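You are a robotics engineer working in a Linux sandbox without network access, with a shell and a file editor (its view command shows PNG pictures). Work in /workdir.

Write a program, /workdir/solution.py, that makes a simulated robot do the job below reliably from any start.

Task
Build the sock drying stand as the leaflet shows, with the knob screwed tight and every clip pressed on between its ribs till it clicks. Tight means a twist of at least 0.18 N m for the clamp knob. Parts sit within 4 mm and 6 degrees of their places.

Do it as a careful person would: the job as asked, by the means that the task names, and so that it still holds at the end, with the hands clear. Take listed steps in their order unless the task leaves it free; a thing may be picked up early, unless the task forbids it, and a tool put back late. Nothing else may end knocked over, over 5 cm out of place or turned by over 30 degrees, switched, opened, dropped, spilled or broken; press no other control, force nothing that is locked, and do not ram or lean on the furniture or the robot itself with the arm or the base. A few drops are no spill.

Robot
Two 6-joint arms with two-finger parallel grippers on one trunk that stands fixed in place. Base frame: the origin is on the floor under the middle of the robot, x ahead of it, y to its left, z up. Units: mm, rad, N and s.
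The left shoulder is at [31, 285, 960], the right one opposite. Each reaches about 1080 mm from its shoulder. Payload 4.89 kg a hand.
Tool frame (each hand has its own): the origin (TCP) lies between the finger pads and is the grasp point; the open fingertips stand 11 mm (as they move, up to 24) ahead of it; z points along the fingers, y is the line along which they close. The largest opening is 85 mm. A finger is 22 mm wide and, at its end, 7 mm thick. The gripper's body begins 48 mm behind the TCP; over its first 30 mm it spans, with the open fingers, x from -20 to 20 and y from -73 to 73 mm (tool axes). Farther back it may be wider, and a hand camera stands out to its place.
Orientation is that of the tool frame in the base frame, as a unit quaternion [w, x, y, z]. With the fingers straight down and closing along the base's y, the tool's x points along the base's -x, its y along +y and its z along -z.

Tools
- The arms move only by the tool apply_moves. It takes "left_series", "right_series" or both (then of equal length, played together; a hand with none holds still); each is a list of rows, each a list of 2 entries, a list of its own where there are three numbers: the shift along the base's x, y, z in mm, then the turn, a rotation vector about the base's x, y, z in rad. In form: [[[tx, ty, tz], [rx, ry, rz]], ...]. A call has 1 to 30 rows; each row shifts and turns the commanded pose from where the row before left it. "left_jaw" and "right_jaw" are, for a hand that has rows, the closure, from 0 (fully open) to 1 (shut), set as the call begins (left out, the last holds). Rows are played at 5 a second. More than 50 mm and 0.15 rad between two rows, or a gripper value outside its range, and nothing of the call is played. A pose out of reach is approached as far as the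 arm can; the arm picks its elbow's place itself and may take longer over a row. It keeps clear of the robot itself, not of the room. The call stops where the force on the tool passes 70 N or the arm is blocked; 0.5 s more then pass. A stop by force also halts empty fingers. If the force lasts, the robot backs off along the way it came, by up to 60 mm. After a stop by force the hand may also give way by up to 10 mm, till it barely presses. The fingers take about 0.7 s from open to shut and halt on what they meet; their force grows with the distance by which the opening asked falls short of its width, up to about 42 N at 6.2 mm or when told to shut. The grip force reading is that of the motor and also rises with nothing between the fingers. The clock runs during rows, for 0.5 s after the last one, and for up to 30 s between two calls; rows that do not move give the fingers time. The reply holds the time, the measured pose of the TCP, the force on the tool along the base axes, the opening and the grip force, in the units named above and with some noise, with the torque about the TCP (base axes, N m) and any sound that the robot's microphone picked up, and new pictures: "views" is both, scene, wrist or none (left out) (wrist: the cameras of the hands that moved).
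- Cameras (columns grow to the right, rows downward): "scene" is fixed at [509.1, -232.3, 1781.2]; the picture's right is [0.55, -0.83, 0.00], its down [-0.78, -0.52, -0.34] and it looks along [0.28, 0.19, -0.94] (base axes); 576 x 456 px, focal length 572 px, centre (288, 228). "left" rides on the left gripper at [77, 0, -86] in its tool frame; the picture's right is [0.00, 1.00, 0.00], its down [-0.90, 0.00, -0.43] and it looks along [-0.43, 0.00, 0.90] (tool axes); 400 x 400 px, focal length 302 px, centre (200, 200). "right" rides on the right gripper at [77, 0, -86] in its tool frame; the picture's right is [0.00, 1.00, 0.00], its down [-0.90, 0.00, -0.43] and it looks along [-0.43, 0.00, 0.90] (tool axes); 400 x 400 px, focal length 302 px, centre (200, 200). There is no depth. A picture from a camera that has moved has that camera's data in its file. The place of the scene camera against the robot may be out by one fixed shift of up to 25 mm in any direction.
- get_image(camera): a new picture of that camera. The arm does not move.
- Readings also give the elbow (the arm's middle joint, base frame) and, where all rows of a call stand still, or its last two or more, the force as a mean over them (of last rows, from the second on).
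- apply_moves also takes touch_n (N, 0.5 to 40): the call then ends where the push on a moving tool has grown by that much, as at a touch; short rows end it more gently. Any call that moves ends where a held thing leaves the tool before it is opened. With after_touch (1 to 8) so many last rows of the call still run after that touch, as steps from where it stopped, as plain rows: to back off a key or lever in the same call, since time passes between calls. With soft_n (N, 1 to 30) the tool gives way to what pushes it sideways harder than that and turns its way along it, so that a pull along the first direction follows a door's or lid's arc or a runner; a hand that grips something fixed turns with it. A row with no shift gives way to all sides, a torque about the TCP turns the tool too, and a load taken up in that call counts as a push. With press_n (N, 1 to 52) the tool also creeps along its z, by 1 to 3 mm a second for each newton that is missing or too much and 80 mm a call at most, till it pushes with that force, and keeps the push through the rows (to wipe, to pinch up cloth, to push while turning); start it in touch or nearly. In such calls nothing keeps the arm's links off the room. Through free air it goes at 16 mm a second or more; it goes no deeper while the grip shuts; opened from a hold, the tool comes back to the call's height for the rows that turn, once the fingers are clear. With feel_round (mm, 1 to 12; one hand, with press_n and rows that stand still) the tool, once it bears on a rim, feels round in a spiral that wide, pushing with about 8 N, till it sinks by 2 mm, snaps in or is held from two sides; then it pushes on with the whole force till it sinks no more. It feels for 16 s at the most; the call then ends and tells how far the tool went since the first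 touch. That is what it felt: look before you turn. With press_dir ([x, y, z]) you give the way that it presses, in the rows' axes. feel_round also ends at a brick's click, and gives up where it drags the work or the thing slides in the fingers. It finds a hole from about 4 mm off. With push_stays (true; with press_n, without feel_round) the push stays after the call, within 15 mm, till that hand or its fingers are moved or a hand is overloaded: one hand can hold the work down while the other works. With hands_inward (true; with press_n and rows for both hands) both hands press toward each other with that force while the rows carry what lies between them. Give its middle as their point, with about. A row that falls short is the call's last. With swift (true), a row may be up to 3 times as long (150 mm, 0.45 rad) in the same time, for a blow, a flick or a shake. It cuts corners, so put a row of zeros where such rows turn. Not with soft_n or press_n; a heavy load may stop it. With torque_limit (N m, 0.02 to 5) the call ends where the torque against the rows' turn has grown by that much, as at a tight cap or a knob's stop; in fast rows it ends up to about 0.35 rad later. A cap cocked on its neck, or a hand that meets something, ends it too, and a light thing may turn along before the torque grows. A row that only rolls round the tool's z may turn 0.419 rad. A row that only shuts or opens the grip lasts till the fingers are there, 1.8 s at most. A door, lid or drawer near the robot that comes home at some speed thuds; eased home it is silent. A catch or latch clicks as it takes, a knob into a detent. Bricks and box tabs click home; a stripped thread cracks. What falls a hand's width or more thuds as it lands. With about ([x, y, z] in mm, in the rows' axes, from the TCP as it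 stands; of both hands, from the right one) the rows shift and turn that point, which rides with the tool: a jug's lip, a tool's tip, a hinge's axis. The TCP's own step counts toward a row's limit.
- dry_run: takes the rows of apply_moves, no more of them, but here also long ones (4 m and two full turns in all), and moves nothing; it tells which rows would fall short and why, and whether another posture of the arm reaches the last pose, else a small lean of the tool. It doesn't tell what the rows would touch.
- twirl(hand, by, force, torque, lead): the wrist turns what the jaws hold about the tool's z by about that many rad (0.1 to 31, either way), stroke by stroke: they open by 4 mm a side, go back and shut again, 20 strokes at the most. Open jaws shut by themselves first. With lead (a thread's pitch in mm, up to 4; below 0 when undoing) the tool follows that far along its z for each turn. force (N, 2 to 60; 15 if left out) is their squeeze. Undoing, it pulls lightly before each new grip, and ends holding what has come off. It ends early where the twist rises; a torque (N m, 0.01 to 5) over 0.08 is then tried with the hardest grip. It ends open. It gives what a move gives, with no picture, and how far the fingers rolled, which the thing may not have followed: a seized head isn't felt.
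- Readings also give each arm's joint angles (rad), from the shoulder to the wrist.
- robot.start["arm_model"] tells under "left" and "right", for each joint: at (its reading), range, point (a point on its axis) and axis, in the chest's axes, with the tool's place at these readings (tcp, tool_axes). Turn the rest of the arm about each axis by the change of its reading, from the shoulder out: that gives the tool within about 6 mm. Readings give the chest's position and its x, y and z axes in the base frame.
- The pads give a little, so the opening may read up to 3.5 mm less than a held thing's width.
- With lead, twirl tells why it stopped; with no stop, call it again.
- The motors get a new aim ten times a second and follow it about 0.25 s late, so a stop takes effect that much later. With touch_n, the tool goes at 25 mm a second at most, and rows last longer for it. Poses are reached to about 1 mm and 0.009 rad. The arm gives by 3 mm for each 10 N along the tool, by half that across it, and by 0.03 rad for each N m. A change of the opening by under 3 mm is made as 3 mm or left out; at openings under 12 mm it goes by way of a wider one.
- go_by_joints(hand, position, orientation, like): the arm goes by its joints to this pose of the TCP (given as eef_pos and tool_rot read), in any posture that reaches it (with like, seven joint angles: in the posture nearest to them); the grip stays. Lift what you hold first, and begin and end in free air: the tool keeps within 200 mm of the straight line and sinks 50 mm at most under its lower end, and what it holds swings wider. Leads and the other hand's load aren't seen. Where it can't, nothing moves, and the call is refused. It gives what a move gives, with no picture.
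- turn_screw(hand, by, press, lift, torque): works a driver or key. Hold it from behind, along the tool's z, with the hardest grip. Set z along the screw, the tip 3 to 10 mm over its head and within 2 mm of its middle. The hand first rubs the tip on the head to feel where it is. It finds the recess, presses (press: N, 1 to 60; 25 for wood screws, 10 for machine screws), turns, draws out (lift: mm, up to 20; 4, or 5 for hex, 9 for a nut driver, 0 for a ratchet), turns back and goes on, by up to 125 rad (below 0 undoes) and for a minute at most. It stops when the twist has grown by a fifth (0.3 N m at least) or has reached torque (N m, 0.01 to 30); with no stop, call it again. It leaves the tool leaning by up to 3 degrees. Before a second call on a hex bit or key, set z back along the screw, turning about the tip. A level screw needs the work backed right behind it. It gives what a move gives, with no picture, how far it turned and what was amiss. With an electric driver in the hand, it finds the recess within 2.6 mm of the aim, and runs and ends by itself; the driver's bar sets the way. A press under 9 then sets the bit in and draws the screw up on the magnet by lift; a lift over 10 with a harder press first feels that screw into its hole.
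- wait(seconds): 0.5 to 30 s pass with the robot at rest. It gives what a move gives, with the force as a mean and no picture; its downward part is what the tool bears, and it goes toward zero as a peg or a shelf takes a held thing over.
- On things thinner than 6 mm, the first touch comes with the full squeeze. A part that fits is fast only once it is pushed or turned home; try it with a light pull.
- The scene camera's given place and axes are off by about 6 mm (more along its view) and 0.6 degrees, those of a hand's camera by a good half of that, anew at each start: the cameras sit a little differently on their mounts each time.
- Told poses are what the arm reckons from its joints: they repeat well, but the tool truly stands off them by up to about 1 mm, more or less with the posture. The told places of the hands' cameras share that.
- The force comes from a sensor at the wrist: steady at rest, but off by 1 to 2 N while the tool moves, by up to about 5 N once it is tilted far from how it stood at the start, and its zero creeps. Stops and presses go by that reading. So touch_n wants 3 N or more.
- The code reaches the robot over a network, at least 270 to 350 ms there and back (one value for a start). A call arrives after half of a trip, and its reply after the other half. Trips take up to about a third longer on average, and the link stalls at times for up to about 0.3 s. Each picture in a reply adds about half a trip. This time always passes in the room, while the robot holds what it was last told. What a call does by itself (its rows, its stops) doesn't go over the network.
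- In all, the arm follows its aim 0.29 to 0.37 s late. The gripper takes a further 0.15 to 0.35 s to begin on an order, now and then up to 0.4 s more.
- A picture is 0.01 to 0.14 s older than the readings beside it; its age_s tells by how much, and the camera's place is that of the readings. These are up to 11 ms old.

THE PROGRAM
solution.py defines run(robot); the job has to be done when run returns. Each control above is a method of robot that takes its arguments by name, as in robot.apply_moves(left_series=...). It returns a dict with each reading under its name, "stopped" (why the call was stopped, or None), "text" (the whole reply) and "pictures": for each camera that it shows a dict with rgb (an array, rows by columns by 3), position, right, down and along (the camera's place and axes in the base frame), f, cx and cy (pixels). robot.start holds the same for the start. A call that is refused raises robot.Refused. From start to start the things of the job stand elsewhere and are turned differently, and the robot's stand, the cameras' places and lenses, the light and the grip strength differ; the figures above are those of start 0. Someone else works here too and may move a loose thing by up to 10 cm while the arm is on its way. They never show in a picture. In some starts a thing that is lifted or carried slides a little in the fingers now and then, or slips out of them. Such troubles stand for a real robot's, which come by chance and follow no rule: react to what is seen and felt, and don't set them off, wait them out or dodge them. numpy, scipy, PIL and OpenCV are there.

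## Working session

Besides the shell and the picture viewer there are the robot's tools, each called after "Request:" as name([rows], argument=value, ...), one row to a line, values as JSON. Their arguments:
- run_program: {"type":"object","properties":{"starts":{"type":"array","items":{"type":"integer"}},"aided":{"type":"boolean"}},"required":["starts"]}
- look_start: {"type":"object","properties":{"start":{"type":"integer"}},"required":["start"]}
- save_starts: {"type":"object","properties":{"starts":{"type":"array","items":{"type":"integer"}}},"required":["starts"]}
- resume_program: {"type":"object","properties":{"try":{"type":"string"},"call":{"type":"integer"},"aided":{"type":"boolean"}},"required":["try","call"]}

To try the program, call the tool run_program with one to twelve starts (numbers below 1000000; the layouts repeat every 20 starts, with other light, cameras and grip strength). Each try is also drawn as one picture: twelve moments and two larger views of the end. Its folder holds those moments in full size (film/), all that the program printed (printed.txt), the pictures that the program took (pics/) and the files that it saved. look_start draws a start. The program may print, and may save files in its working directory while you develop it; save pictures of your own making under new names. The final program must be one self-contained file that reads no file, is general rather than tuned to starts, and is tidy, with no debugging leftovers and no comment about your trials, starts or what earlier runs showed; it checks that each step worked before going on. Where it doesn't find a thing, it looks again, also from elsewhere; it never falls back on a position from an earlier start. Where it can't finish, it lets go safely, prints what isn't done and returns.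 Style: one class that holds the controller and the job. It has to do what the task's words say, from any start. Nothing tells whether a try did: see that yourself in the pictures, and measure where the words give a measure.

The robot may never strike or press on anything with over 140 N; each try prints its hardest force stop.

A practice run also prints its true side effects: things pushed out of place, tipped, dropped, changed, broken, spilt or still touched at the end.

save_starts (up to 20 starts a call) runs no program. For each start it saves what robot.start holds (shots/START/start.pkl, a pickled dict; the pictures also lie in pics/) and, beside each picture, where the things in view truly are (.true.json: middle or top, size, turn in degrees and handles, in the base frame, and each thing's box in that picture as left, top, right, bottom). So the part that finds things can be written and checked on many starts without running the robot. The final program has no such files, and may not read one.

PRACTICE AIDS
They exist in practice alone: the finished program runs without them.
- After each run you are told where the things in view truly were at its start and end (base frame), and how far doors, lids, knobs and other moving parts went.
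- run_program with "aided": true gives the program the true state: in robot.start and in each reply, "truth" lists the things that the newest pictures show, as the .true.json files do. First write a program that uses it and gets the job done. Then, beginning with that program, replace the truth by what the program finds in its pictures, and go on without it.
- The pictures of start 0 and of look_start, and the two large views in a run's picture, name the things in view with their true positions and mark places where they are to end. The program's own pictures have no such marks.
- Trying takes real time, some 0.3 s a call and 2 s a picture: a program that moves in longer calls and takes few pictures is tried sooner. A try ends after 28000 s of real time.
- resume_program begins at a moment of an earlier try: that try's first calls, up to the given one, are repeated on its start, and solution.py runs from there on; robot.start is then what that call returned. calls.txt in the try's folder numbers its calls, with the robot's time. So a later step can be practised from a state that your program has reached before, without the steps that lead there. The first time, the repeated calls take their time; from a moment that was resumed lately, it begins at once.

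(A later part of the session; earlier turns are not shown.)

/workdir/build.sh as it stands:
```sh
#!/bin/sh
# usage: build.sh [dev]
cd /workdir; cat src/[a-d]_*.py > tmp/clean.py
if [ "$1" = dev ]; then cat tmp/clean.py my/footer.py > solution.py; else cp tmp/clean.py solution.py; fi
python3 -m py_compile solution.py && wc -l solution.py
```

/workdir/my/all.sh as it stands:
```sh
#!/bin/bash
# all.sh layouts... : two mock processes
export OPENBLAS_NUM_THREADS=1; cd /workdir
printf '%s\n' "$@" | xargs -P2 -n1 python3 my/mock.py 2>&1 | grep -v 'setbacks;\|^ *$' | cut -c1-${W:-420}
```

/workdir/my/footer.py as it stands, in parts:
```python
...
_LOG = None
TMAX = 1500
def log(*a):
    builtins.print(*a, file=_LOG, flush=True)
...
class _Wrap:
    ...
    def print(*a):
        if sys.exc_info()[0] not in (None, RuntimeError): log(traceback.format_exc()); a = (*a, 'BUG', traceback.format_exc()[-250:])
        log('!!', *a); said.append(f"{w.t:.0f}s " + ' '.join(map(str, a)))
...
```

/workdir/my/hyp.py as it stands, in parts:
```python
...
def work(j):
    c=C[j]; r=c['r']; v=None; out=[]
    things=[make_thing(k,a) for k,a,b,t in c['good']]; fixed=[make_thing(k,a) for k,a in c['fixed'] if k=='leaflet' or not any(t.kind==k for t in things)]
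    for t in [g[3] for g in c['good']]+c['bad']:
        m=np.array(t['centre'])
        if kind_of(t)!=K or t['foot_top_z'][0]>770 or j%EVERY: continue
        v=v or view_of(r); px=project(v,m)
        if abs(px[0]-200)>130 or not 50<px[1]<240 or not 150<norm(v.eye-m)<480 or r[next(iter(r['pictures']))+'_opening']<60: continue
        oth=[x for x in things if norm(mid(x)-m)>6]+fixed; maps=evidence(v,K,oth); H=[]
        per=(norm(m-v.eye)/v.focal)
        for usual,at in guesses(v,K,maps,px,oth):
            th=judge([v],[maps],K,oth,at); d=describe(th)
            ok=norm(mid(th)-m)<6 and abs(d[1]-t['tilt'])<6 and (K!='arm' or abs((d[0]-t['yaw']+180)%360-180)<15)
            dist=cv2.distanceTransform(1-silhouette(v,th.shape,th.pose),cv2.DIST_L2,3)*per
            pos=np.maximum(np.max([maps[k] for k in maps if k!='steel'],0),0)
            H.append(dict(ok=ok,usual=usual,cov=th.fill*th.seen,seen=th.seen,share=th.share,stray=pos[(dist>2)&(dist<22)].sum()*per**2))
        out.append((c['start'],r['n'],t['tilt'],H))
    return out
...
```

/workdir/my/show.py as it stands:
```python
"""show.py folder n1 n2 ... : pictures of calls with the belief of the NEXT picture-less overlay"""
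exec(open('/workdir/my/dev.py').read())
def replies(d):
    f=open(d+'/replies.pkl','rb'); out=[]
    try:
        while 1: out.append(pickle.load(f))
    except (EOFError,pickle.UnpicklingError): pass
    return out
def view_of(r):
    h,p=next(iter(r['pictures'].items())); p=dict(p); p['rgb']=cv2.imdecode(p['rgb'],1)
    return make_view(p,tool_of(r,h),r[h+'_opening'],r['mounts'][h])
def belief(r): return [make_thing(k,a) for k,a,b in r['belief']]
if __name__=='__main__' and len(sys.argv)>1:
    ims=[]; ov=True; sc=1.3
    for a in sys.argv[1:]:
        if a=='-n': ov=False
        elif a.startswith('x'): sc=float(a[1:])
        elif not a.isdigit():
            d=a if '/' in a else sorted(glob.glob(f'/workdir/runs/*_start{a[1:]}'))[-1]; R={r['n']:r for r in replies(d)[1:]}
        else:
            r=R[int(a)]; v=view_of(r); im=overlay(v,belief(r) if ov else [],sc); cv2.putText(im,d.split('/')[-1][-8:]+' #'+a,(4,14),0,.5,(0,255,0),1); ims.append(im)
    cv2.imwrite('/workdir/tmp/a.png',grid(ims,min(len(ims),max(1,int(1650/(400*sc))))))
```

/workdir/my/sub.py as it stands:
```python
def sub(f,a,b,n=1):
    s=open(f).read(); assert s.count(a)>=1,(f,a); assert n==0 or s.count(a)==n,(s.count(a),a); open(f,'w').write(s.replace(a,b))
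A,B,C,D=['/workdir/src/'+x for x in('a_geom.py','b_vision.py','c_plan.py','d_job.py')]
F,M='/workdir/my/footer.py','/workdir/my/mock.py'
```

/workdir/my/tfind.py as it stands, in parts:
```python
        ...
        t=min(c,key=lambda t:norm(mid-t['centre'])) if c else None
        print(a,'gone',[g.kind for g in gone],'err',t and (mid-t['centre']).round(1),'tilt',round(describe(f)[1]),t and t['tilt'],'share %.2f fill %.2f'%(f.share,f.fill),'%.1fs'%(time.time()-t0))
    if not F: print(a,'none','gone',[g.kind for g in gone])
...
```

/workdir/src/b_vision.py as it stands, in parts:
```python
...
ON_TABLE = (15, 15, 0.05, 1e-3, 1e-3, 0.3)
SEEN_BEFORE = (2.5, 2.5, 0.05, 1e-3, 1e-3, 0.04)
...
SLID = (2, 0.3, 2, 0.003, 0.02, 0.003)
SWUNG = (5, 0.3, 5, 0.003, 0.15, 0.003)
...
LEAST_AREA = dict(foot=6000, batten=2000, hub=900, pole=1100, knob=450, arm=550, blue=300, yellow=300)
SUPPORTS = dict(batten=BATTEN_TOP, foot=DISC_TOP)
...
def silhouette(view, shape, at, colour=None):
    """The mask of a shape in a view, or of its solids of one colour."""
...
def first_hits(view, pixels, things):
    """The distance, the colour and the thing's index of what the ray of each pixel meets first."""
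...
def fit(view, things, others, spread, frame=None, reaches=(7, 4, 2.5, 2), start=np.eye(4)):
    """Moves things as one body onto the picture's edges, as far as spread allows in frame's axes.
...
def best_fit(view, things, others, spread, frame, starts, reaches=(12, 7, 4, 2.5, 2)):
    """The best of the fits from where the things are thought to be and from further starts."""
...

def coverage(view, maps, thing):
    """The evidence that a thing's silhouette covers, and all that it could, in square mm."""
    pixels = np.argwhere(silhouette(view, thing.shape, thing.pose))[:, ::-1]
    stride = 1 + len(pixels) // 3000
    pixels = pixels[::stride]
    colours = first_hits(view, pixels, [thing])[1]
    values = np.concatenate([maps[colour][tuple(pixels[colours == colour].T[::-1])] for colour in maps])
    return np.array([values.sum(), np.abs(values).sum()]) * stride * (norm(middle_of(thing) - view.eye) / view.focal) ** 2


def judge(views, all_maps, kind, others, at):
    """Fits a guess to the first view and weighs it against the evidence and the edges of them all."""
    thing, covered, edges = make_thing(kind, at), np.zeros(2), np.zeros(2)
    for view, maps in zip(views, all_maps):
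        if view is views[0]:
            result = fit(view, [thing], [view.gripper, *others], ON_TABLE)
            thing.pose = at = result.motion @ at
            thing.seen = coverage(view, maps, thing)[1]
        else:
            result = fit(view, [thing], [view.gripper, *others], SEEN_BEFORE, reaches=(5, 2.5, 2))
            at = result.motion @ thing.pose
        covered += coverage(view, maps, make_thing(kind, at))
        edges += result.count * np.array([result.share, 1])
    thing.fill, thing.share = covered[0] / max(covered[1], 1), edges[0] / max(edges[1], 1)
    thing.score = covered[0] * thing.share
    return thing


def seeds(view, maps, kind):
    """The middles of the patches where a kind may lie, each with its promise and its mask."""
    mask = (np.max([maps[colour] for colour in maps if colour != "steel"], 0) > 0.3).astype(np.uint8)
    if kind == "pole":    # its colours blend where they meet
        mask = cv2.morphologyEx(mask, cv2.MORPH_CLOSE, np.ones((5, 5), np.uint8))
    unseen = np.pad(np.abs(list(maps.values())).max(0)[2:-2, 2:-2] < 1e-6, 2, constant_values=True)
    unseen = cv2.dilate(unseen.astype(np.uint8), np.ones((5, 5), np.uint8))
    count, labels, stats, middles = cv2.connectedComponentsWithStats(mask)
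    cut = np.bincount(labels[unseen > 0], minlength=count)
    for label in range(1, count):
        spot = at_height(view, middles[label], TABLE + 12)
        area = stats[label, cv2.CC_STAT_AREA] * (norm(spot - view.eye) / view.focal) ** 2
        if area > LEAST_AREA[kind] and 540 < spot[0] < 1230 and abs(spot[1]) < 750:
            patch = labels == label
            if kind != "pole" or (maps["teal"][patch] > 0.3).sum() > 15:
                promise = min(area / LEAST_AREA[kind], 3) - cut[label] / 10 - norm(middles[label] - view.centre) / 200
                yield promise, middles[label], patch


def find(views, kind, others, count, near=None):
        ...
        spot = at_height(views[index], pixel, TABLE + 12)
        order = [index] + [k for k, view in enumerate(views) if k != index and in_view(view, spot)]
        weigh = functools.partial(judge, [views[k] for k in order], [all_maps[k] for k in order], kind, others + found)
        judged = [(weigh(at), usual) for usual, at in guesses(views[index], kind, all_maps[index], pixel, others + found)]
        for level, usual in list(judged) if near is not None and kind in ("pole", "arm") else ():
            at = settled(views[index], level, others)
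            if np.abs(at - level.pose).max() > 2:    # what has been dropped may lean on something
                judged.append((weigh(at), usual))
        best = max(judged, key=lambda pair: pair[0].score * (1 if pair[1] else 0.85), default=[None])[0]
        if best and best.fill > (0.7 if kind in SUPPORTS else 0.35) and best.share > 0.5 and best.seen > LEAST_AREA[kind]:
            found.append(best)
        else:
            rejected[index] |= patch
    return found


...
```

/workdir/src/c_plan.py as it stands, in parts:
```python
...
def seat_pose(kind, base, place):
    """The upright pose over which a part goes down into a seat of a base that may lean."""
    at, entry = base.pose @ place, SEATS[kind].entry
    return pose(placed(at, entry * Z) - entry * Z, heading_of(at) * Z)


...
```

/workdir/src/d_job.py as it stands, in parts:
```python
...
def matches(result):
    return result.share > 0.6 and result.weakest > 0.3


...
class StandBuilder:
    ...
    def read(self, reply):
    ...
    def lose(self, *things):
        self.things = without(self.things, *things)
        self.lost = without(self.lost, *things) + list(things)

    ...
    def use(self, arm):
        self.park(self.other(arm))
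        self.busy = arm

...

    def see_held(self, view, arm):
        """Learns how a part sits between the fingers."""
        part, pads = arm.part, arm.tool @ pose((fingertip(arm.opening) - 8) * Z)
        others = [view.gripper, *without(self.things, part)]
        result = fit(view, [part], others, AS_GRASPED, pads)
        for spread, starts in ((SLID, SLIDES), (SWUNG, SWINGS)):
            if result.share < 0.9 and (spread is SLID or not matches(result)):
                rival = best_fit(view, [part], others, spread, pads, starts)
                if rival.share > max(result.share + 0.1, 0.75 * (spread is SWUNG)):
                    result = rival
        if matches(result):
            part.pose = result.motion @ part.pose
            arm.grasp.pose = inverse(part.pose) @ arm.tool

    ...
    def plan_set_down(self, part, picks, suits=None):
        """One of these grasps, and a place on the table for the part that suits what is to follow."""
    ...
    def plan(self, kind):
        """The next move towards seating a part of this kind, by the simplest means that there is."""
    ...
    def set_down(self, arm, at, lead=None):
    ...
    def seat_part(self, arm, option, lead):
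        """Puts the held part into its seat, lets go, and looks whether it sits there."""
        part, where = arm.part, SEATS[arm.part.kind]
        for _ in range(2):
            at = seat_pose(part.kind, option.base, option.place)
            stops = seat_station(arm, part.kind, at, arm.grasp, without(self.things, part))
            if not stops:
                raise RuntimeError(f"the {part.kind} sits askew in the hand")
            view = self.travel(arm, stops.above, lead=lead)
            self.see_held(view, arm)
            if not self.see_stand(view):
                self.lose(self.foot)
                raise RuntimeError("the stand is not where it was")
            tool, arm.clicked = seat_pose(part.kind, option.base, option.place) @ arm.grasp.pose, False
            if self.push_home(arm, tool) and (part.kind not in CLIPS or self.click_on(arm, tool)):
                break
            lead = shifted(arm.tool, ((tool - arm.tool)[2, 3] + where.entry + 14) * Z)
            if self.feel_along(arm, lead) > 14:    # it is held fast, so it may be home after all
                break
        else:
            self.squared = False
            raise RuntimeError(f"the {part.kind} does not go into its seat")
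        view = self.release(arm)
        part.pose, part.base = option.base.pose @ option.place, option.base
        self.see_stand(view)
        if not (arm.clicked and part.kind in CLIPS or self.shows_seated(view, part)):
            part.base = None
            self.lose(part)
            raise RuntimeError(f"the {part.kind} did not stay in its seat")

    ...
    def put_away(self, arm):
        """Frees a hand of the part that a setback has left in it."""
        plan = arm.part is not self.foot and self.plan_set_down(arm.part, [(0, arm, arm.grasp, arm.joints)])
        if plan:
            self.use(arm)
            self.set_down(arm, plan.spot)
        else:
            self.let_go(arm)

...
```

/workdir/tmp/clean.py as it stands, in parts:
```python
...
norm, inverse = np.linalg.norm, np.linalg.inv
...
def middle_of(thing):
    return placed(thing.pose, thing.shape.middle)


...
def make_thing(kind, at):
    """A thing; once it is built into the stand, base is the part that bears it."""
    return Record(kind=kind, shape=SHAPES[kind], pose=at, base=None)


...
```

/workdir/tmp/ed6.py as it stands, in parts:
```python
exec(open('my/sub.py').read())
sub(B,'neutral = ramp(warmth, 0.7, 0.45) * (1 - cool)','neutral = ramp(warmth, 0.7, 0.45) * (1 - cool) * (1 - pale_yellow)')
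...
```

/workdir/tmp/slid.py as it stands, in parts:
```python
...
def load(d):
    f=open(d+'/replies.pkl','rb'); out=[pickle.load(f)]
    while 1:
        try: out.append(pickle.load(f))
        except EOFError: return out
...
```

View /workdir/tmp/a.png

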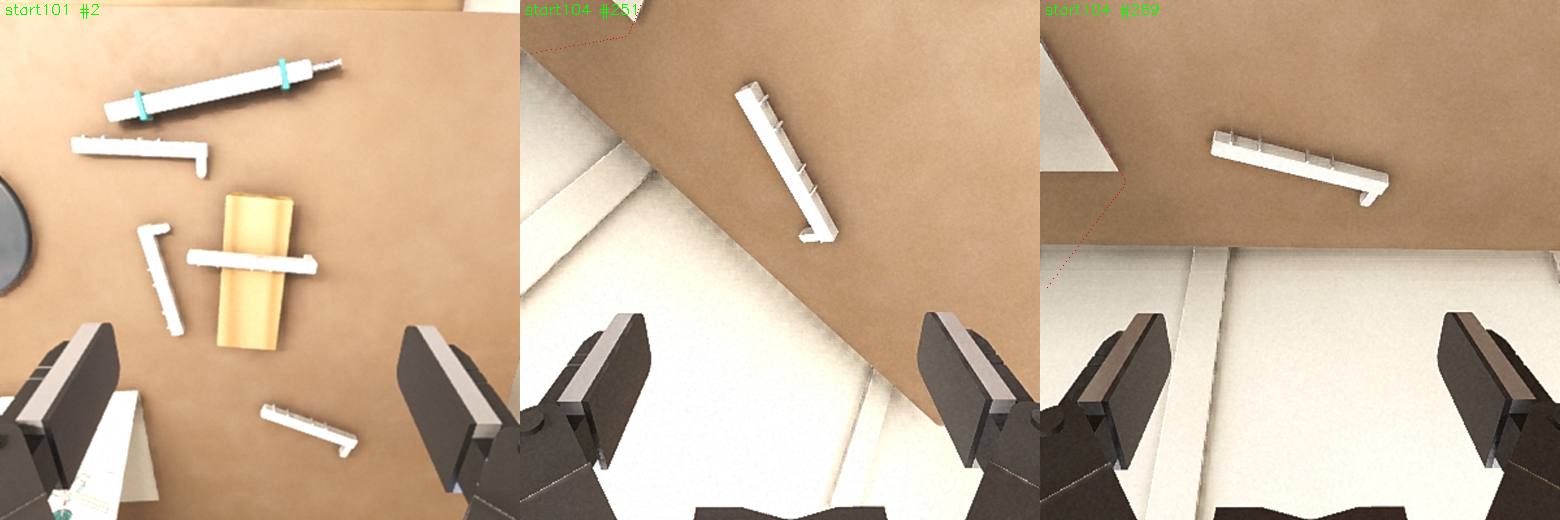

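```bash
cd /workdir && cat > tmp/ed7.py <<'EOF'
exec(open('my/sub.py').read())
s=open(B).read()
a=s.index('def coverage('); b=s.index('def seeds(')
s=s[:a]+'''def coverage(view, maps, thing):
    """The evidence that a thing's silhouette covers, all that it could, and what it explains, in square mm."""
    mask, scale = silhouette(view, thing.shape, thing.pose), norm(middle_of(thing) - view.eye) / view.focal
    pixels = np.argwhere(mask)[:, ::-1]
    stride = 1 + len(pixels) // 3000
    pixels = pixels[::stride]
    colours = first_hits(view, pixels, [thing])[1]
    values = np.concatenate([maps[colour][tuple(pixels[colours == colour].T[::-1])] for colour in maps])
    around = cv2.distanceTransform(1 - mask, cv2.DIST_L2, 3) * scale <= 2
    explained = np.max([values_of[around] for values_of in maps.values()], 0).clip(0).sum()
    return np.array([stride * values.sum(), stride * np.abs(values).sum(), explained]) * scale ** 2


def judge(views, all_maps, kind, others, at):
    """Fits a guess to the first view and weighs it against the evidence and the edges of them all."""
    thing, areas, edges = make_thing(kind, at), [], np.zeros(2)
    for view, maps in zip(views, all_maps):
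        if view is views[0]:
            result = fit(view, [thing], [view.gripper, *others], ON_TABLE)
            thing.pose = at = result.motion @ at
        else:
            result = fit(view, [thing], [view.gripper, *others], SEEN_BEFORE, reaches=(5, 2.5, 2))
            at = result.motion @ thing.pose
        areas.append(coverage(view, maps, make_thing(kind, at)))
        edges += result.count * np.array([result.share, 1])
    thing.covered, seen, thing.explained = np.sum(areas, 0)
    thing.share = edges[0] / max(edges[1], 1)
    thing.fair = (thing.covered > (0.7 if kind in SUPPORTS else 0.35) * seen and thing.share > 0.5
                  and areas[0][1] > LEAST_AREA[kind])
    return thing


'''+s[b:]
open(B,'w').write(s)
sub(B,'''        best = max(judged, key=lambda pair: pair[0].score * (1 if pair[1] else 0.85), default=[None])[0]
        if best and best.fill > (0.7 if kind in SUPPORTS else 0.35) and best.share > 0.5 and best.seen > LEAST_AREA[kind]:
            found.append(best)
''','''        fair = [(thing, 1 if usual else 0.85) for thing, usual in judged if thing.fair]
        if fair:
            most = max(thing.explained for thing, _ in fair)
            scores = [(thing.covered - 6 * (most - thing.explained)) * thing.share * odds for thing, odds in fair]
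            found.append(fair[np.argmax(scores)][0])
''')
sub('my/hyp.py',"cov=th.fill*th.seen,seen=th.seen,share=th.share,stray=pos[(dist>2)&(dist<22)].sum()*per**2","cov=th.covered,fair=th.fair,share=th.share,stray=-th.explained")
sub('my/tfind.py',"'share %.2f fill %.2f'%(f.share,f.fill)","'share %.2f'%f.share")
EOF
python3 tmp/ed7.py; cat > my/hyp2.py <<'EOF'
import pickle,sys,numpy as np
for K in sys.argv[1:]:
  O=pickle.load(open(f'tmp/hyp{K}.pkl','rb'))
  for k in (0,2,4,6,9):
        m=[];w=[]
        for s,n,tilt,H in O:
            if not any(h['ok'] for h in H): continue
            H=[h for h in H if h['fair']]
            least=min([h['stray'] for h in H],default=0)
            sc=np.array([max(h['cov']-k*(h['stray']-least),1)*h['share']*(1 if h['usual'] else .85) for h in H]); ok=np.array([h['ok'] for h in H],bool)
            m.append(-9 if not ok.any() else 9 if ok.all() else np.log(sc[ok].max()/sc[~ok].max()))
            if m[-1]<0.01: w.append(f'{s}#{n}/{tilt}:{m[-1]:.2f}')
        print(K,k,len(m),'p10 %.2f med %.2f'%(np.percentile(m,10),np.median(m)),' '.join(w)[:200])
EOF
export OPENBLAS_NUM_THREADS=1; python3 my/hyp.py 009 arm 1;  python3 my/hyp.py 009 blue 2; python3 my/hyp.py 009 yellow 2; python3 my/hyp.py 009 knob 1; python3 my/hyp.py 009 pole 1; python3 my/hyp.py 009 hub 1; python3 my/hyp2.py arm blue yellow knob pole hub
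```

```text
122 without a right one [('101', 2, 90), ('104', 251, 90), ('104', 253, 90), ('104', 269, 90), ('104', 271, 90), ('104', 273, 90)]
80 without a right one [('116', 171, 0), ('116', 173, 0)]
65 without a right one []
29 without a right one []
76 without a right one [('100', 93, 0), ('100', 328, 0), ('104', 191, 0), ('104', 262, 1), ('104', 280, 1), ('110', 101, 0), ('110', 418, 1), ('110', 425, 1), ('110', 443, 1), ('111', 103, 0), ('111', 245, 0), ('111', 261, 0), ('111', 287, 0), ('113', 51, 0), ('116', 56, 0), ('116', 299, 0), ('117', 177, 95), ('117', 208, 160), ('117', 209, 160), ('117', 231, 160)]
54 without a right one []
arm 0 116 p10 0.03 med 0.10 111#11/90:-0.12 113#102/90:-0.12 113#105/90:-0.07 113#125/90:-0.08 113#126/90:-0.13 117#3/0:-0.02 117#229/0:0.00
arm 2 116 p10 0.03 med 0.18 111#11/90:-0.04 113#105/90:-0.00 113#125/90:0.01 113#126/90:-0.04 117#3/0:-0.02 117#229/0:0.00
arm 4 116 p10 0.04 med 0.24 117#3/0:-0.02 117#229/0:0.00 117#249/0:-0.07
arm 6 116 p10 0.04 med 0.30 117#3/0:-0.03 117#229/0:0.00 117#249/0:-0.40
arm 9 116 p10 0.04 med 0.41 113#101/90:-0.02 117#3/0:-0.03 117#229/0:0.00 117#249/0:-1.31
blue 0 78 p10 0.28 med 0.93 
blue 2 78 p10 0.26 med 0.94 117#52/0:-0.16
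blue 4 78 p10 0.22 med 0.89 108#11/0:-0.03 117#52/0:-0.66
blue 6 78 p10 0.17 med 0.86 108#11/0:-0.17 117#52/0:-1.67 117#235/0:-0.03
blue 9 78 p10 0.01 med 0.81 101#6/0:-0.05 101#6/0:-0.09 104#283/0:-0.09 108#11/0:-0.43 115#5/0:0.01 116#6/0:0.00 117#52/0:-6.93 117#235/0:-0.26 119#5/0:-0.04
yellow 0 65 p10 0.22 med 0.69 
yellow 2 65 p10 0.18 med 0.82 116#4/0:-0.00
yellow 4 65 p10 0.13 med 0.75 104#258/0:-0.32 111#103/0:-0.06 111#284/0:-0.11 116#4/0:-0.05
yellow 6 65 p10 0.07 med 0.68 104#258/0:-0.95 111#103/0:-0.40 111#284/0:-0.26 116#4/0:-0.11
yellow 9 65 p10 -0.10 med 0.57 104#258/0:-6.11 108#11/0:-0.07 108#11/0:-0.28 110#5/0:-0.05 111#103/0:-1.37 111#243/0:-0.19 111#284/0:-0.07 111#284/0:-0.52 111#286/0:-0.12 116#4/0:-0.21
knob 0 29 p10 0.16 med 0.20 104#280/0:-9.00
knob 2 29 p10 0.18 med 0.21 104#280/0:-9.00
knob 4 29 p10 0.18 med 0.22 104#280/0:-9.00
knob 6 29 p10 0.19 med 0.24 104#280/0:-9.00
knob 9 29 p10 0.19 med 0.26 104#280/0:-9.00
pole 0 47 p10 0.08 med 0.15 
pole 2 47 p10 0.10 med 0.25 
pole 4 47 p10 0.12 med 0.30 119#168/93:-0.01 119#178/93:-0.03
pole 6 47 p10 0.13 med 0.36 119#168/93:-0.06 119#178/93:-0.08 119#183/92:0.00
pole 9 47 p10 0.12 med 0.48 118#3/90:-0.01 119#168/93:-0.15 119#178/93:-0.15 119#183/92:-0.04
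hub 0 54 p10 9.00 med 9.00 
hub 2 54 p10 9.00 med 9.00 
hub 4 54 p10 9.00 med 9.00 
hub 6 54 p10 9.00 med 9.00 
hub 9 54 p10 9.00 med 9.00 
```

```bash
cd /workdir && cat > tmp/ed8.py <<'EOF'
exec(open('my/sub.py').read())
sub(B,'''            most = max(thing.explained for thing, _ in fair)
            scores = [(thing.covered - 6 * (most - thing.explained)) * thing.share * odds for thing, odds in fair]
''','''            most = max(thing.explained for thing, _ in fair)
            weight = 3.5 if kind == "arm" else 0    # only the small peg tells an arm's ends apart
            scores = [(thing.covered - weight * (most - thing.explained)) * thing.share * odds for thing, odds in fair]
''')
sub(D,'''        plan = arm.part is not self.foot and self.plan_set_down(arm.part, [(0, arm, arm.grasp, arm.joints)])
        if plan:
            self.use(arm)
            self.set_down(arm, plan.spot)
''','''        plan = arm.part is not self.foot and self.plan_set_down(arm.part, [(0, arm, arm.grasp, arm.joints)])
        if plan:
            self.use(arm)
            self.set_down(arm, plan.spot)
            self.lose(plan.part)    # it may have been mistaken, so it is looked at afresh
''')
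EOF
python3 tmp/ed8.py; export OPENBLAS_NUM_THREADS=1; python3 my/score.py 009 find | cut -c1-250; time P=0.12 my/all.sh 0:1 1:1 2:1 3:1 4:1 5:1 6:1 7:1 9:1 12:1 14:1 17:1 | head -c 6000
```

```text
arm Counter({'ok': 42, 'wrong': 1}) ['111#11w']
blue Counter({'ok': 57, 'wrong': 2}) ['116#171w', '116#173w']
foot Counter({'ok': 22, 'none': 2}) ['110#418n', '110#443n']
hub Counter({'ok': 12}) []
knob Counter({'ok': 11, 'none': 1}) ['104#280n']
pole Counter({'ok': 17, 'wrong': 3, 'none': 3}) ['117#177w', '117#209n', '117#231n', '117#252n', '119#125w', '119#131w']
yellow Counter({'ok': 43}) []
== 1:1: built 15/15 screw 37.9 stops 43 presses 26 sim 830s wall 33s 114s slid 
== 0:1: built 15/15 screw 37.9 stops 37 presses 9 sim 820s wall 38s 533s slid; 630s moved blue; 636s moved blue; 775s slid 
      297s the arm is not where it was. 631s the blue is not where it was. 637s the blue is not where it was.
== 3:1: built 15/15 screw 37.9 stops 32 presses 24 sim 751s wall 32s 544s slid; 588s slid 
== 2:1: built 15/15 screw 37.9 stops 27 presses 9 sim 843s wall 43s 222s moved arm; 297s slip arm; 575s moved blue; 582s moved blue; 658s slip yellow; 704s slid; 789s slip yellow 
      225s the arm is not where it was. 297s the arm slipped out of the hand. 578s the blue is not where it was. 583s the blue is not where it was. 658s the yellow slipped out of the hand. 789s the yellow slipped out of the hand.
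== 4:1: built 15/15 screw 37.9 stops 30 presses 9 sim 909s wall 41s 344s slip arm; 382s slip arm; 570s moved blue; 576s moved blue; 582s moved blue; 877s slid 
      344s the arm slipped out of the hand. 382s the arm slipped out of the hand. 572s the blue is not where it was. 577s the blue is not where it was. 584s the blue is not where it was.
== 6:1: built 15/15 screw 37.9 stops 76 presses 24 sim 1009s wall 40s 64s slid; 209s moved hub; 393s slip arm; 686s slid 
      211s the hub is not where it was. 318s the arm does not go into its seat. 393s the arm slipped out of the hand. 460s the arm is not where it was.
== 5:1: built 6/15 screw 0.0 stops 20 presses 0 sim 604s wall 84s 84s moved hub; 103s slid; 226s slid; 244s slid; 382s slip knob; 387s moved knob; 424s moved blue 
      86s the hub is not where it was. 173s the arm does not go into its seat. 382s the knob slipped out of the hand. 393s the knob is not where it was. 426s the blue is not where it was. 454s no hand can get at the knob. 459s no hand can get at the knob. 465s no hand can get at the knob. 470s no hand can get at the knob. 472s no hand can get at the knob. 492s no hand can get at the knob. 494s no hand can get at the 
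== 7:1: built 15/15 screw 37.9 stops 21 presses 25 sim 928s wall 38s 65s slip pole; 182s slip arm; 334s moved knob; 367s moved knob; 376s moved knob; 610s slid; 635s moved blue 
      65s the pole slipped out of the hand. 182s the arm slipped out of the hand. 339s the knob is not where it was. 369s the knob is not where it was. 378s the knob is not where it was. 638s the blue is not where it was.
== 9:1: built 15/15 screw 37.9 stops 17 presses 26 sim 1120s wall 41s 56s slip pole; 226s slip arm; 378s slid; 425s DROP arm; 527s slid; 1032s slid; 1056s slip yellow 
      56s the pole slipped out of the hand. 226s the arm slipped out of the hand. 422s the arm does not go into its seat. 1056s the yellow slipped out of the hand.
== 12:1: built 15/15 screw 37.9 stops 17 presses 9 sim 821s wall 37s 98s moved pole; 217s moved arm; 260s slid 
      102s the pole is not where it was. 219s the arm is not where it was.
== 14:1: built 15/15 screw 37.9 stops 55 presses 25 sim 1193s wall 43s 38s slip blue; 72s moved pole; 103s slid; 904s slip blue; 1034s moved yellow; 1046s moved yellow; 1115s moved yellow; 1163s slid 
      38s the blue slipped out of the hand. 79s the pole is not where it was. 246s the pole does not go into its seat. 549s the arm does not go into its seat. 904s the blue slipped out of the hand. 1038s the yellow is not where it was. 1047s the yellow is not where it was. 1119s the yellow is not where it was.
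== 17:1: built 15/15 screw 37.9 stops 15 presses 12 sim 921s wall 46s 89s moved blue; 349s slid; 756s HIT hand-arm; 765s HIT hand-arm; 766s DROP yellow 
      92s the blue is not where it was. 758s something lies where the yellow was to go. 768s the yellow is not where it was.
real	4m34.219s
user	8m35.676s
sys	0m1.787s
```

```bash
cd /workdir && cat > tmp/ed9.py <<'EOF'
exec(open('my/sub.py').read())
sub(D,'''    def see_held(self, view, arm):
        """Learns how a part sits between the fingers."""''','''    def see_held(self, view, arm, suspect=False):
        """Learns how a part sits between the fingers.  Unless that is suspected, a slide has to show clearly."""''')
sub(D,'''            if result.share < 0.9 and (spread is SLID or not matches(result)):
                rival = best_fit(view, [part], others, spread, pads, starts)
                if rival.share > max(result.share + 0.1, 0.75 * (spread is SWUNG)):''','''            if suspect or spread is SLID or not matches(result):
                rival = best_fit(view, [part], others, spread, pads, starts)
                if rival.share > max(result.share + (0.02 if suspect else 0.1), 0.75 * (spread is SWUNG)):''')
sub(D,'''        for _ in range(2):
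            at = seat_pose(''','''        for again in (False, True):
            at = seat_pose(''')
sub(D,'''            self.see_held(view, arm)
            if not self.see_stand''','''            self.see_held(view, arm, again)
            if not self.see_stand''')
sub(F,"TMAX = 1500","TMAX = 1600")
EOF
python3 tmp/ed9.py; my/all.sh 3 9:1; ./build.sh dev; rm -rf tmp/src_010; cp -r src tmp/src_010
```

```text
== 3: built 15/15 screw 37.9 stops 36 presses 10 sim 684s wall 32s  
== 9:1: built 15/15 screw 37.9 stops 21 presses 29 sim 980s wall 40s  
      138s the foot sits askew in the hand.
1954 solution.py
```

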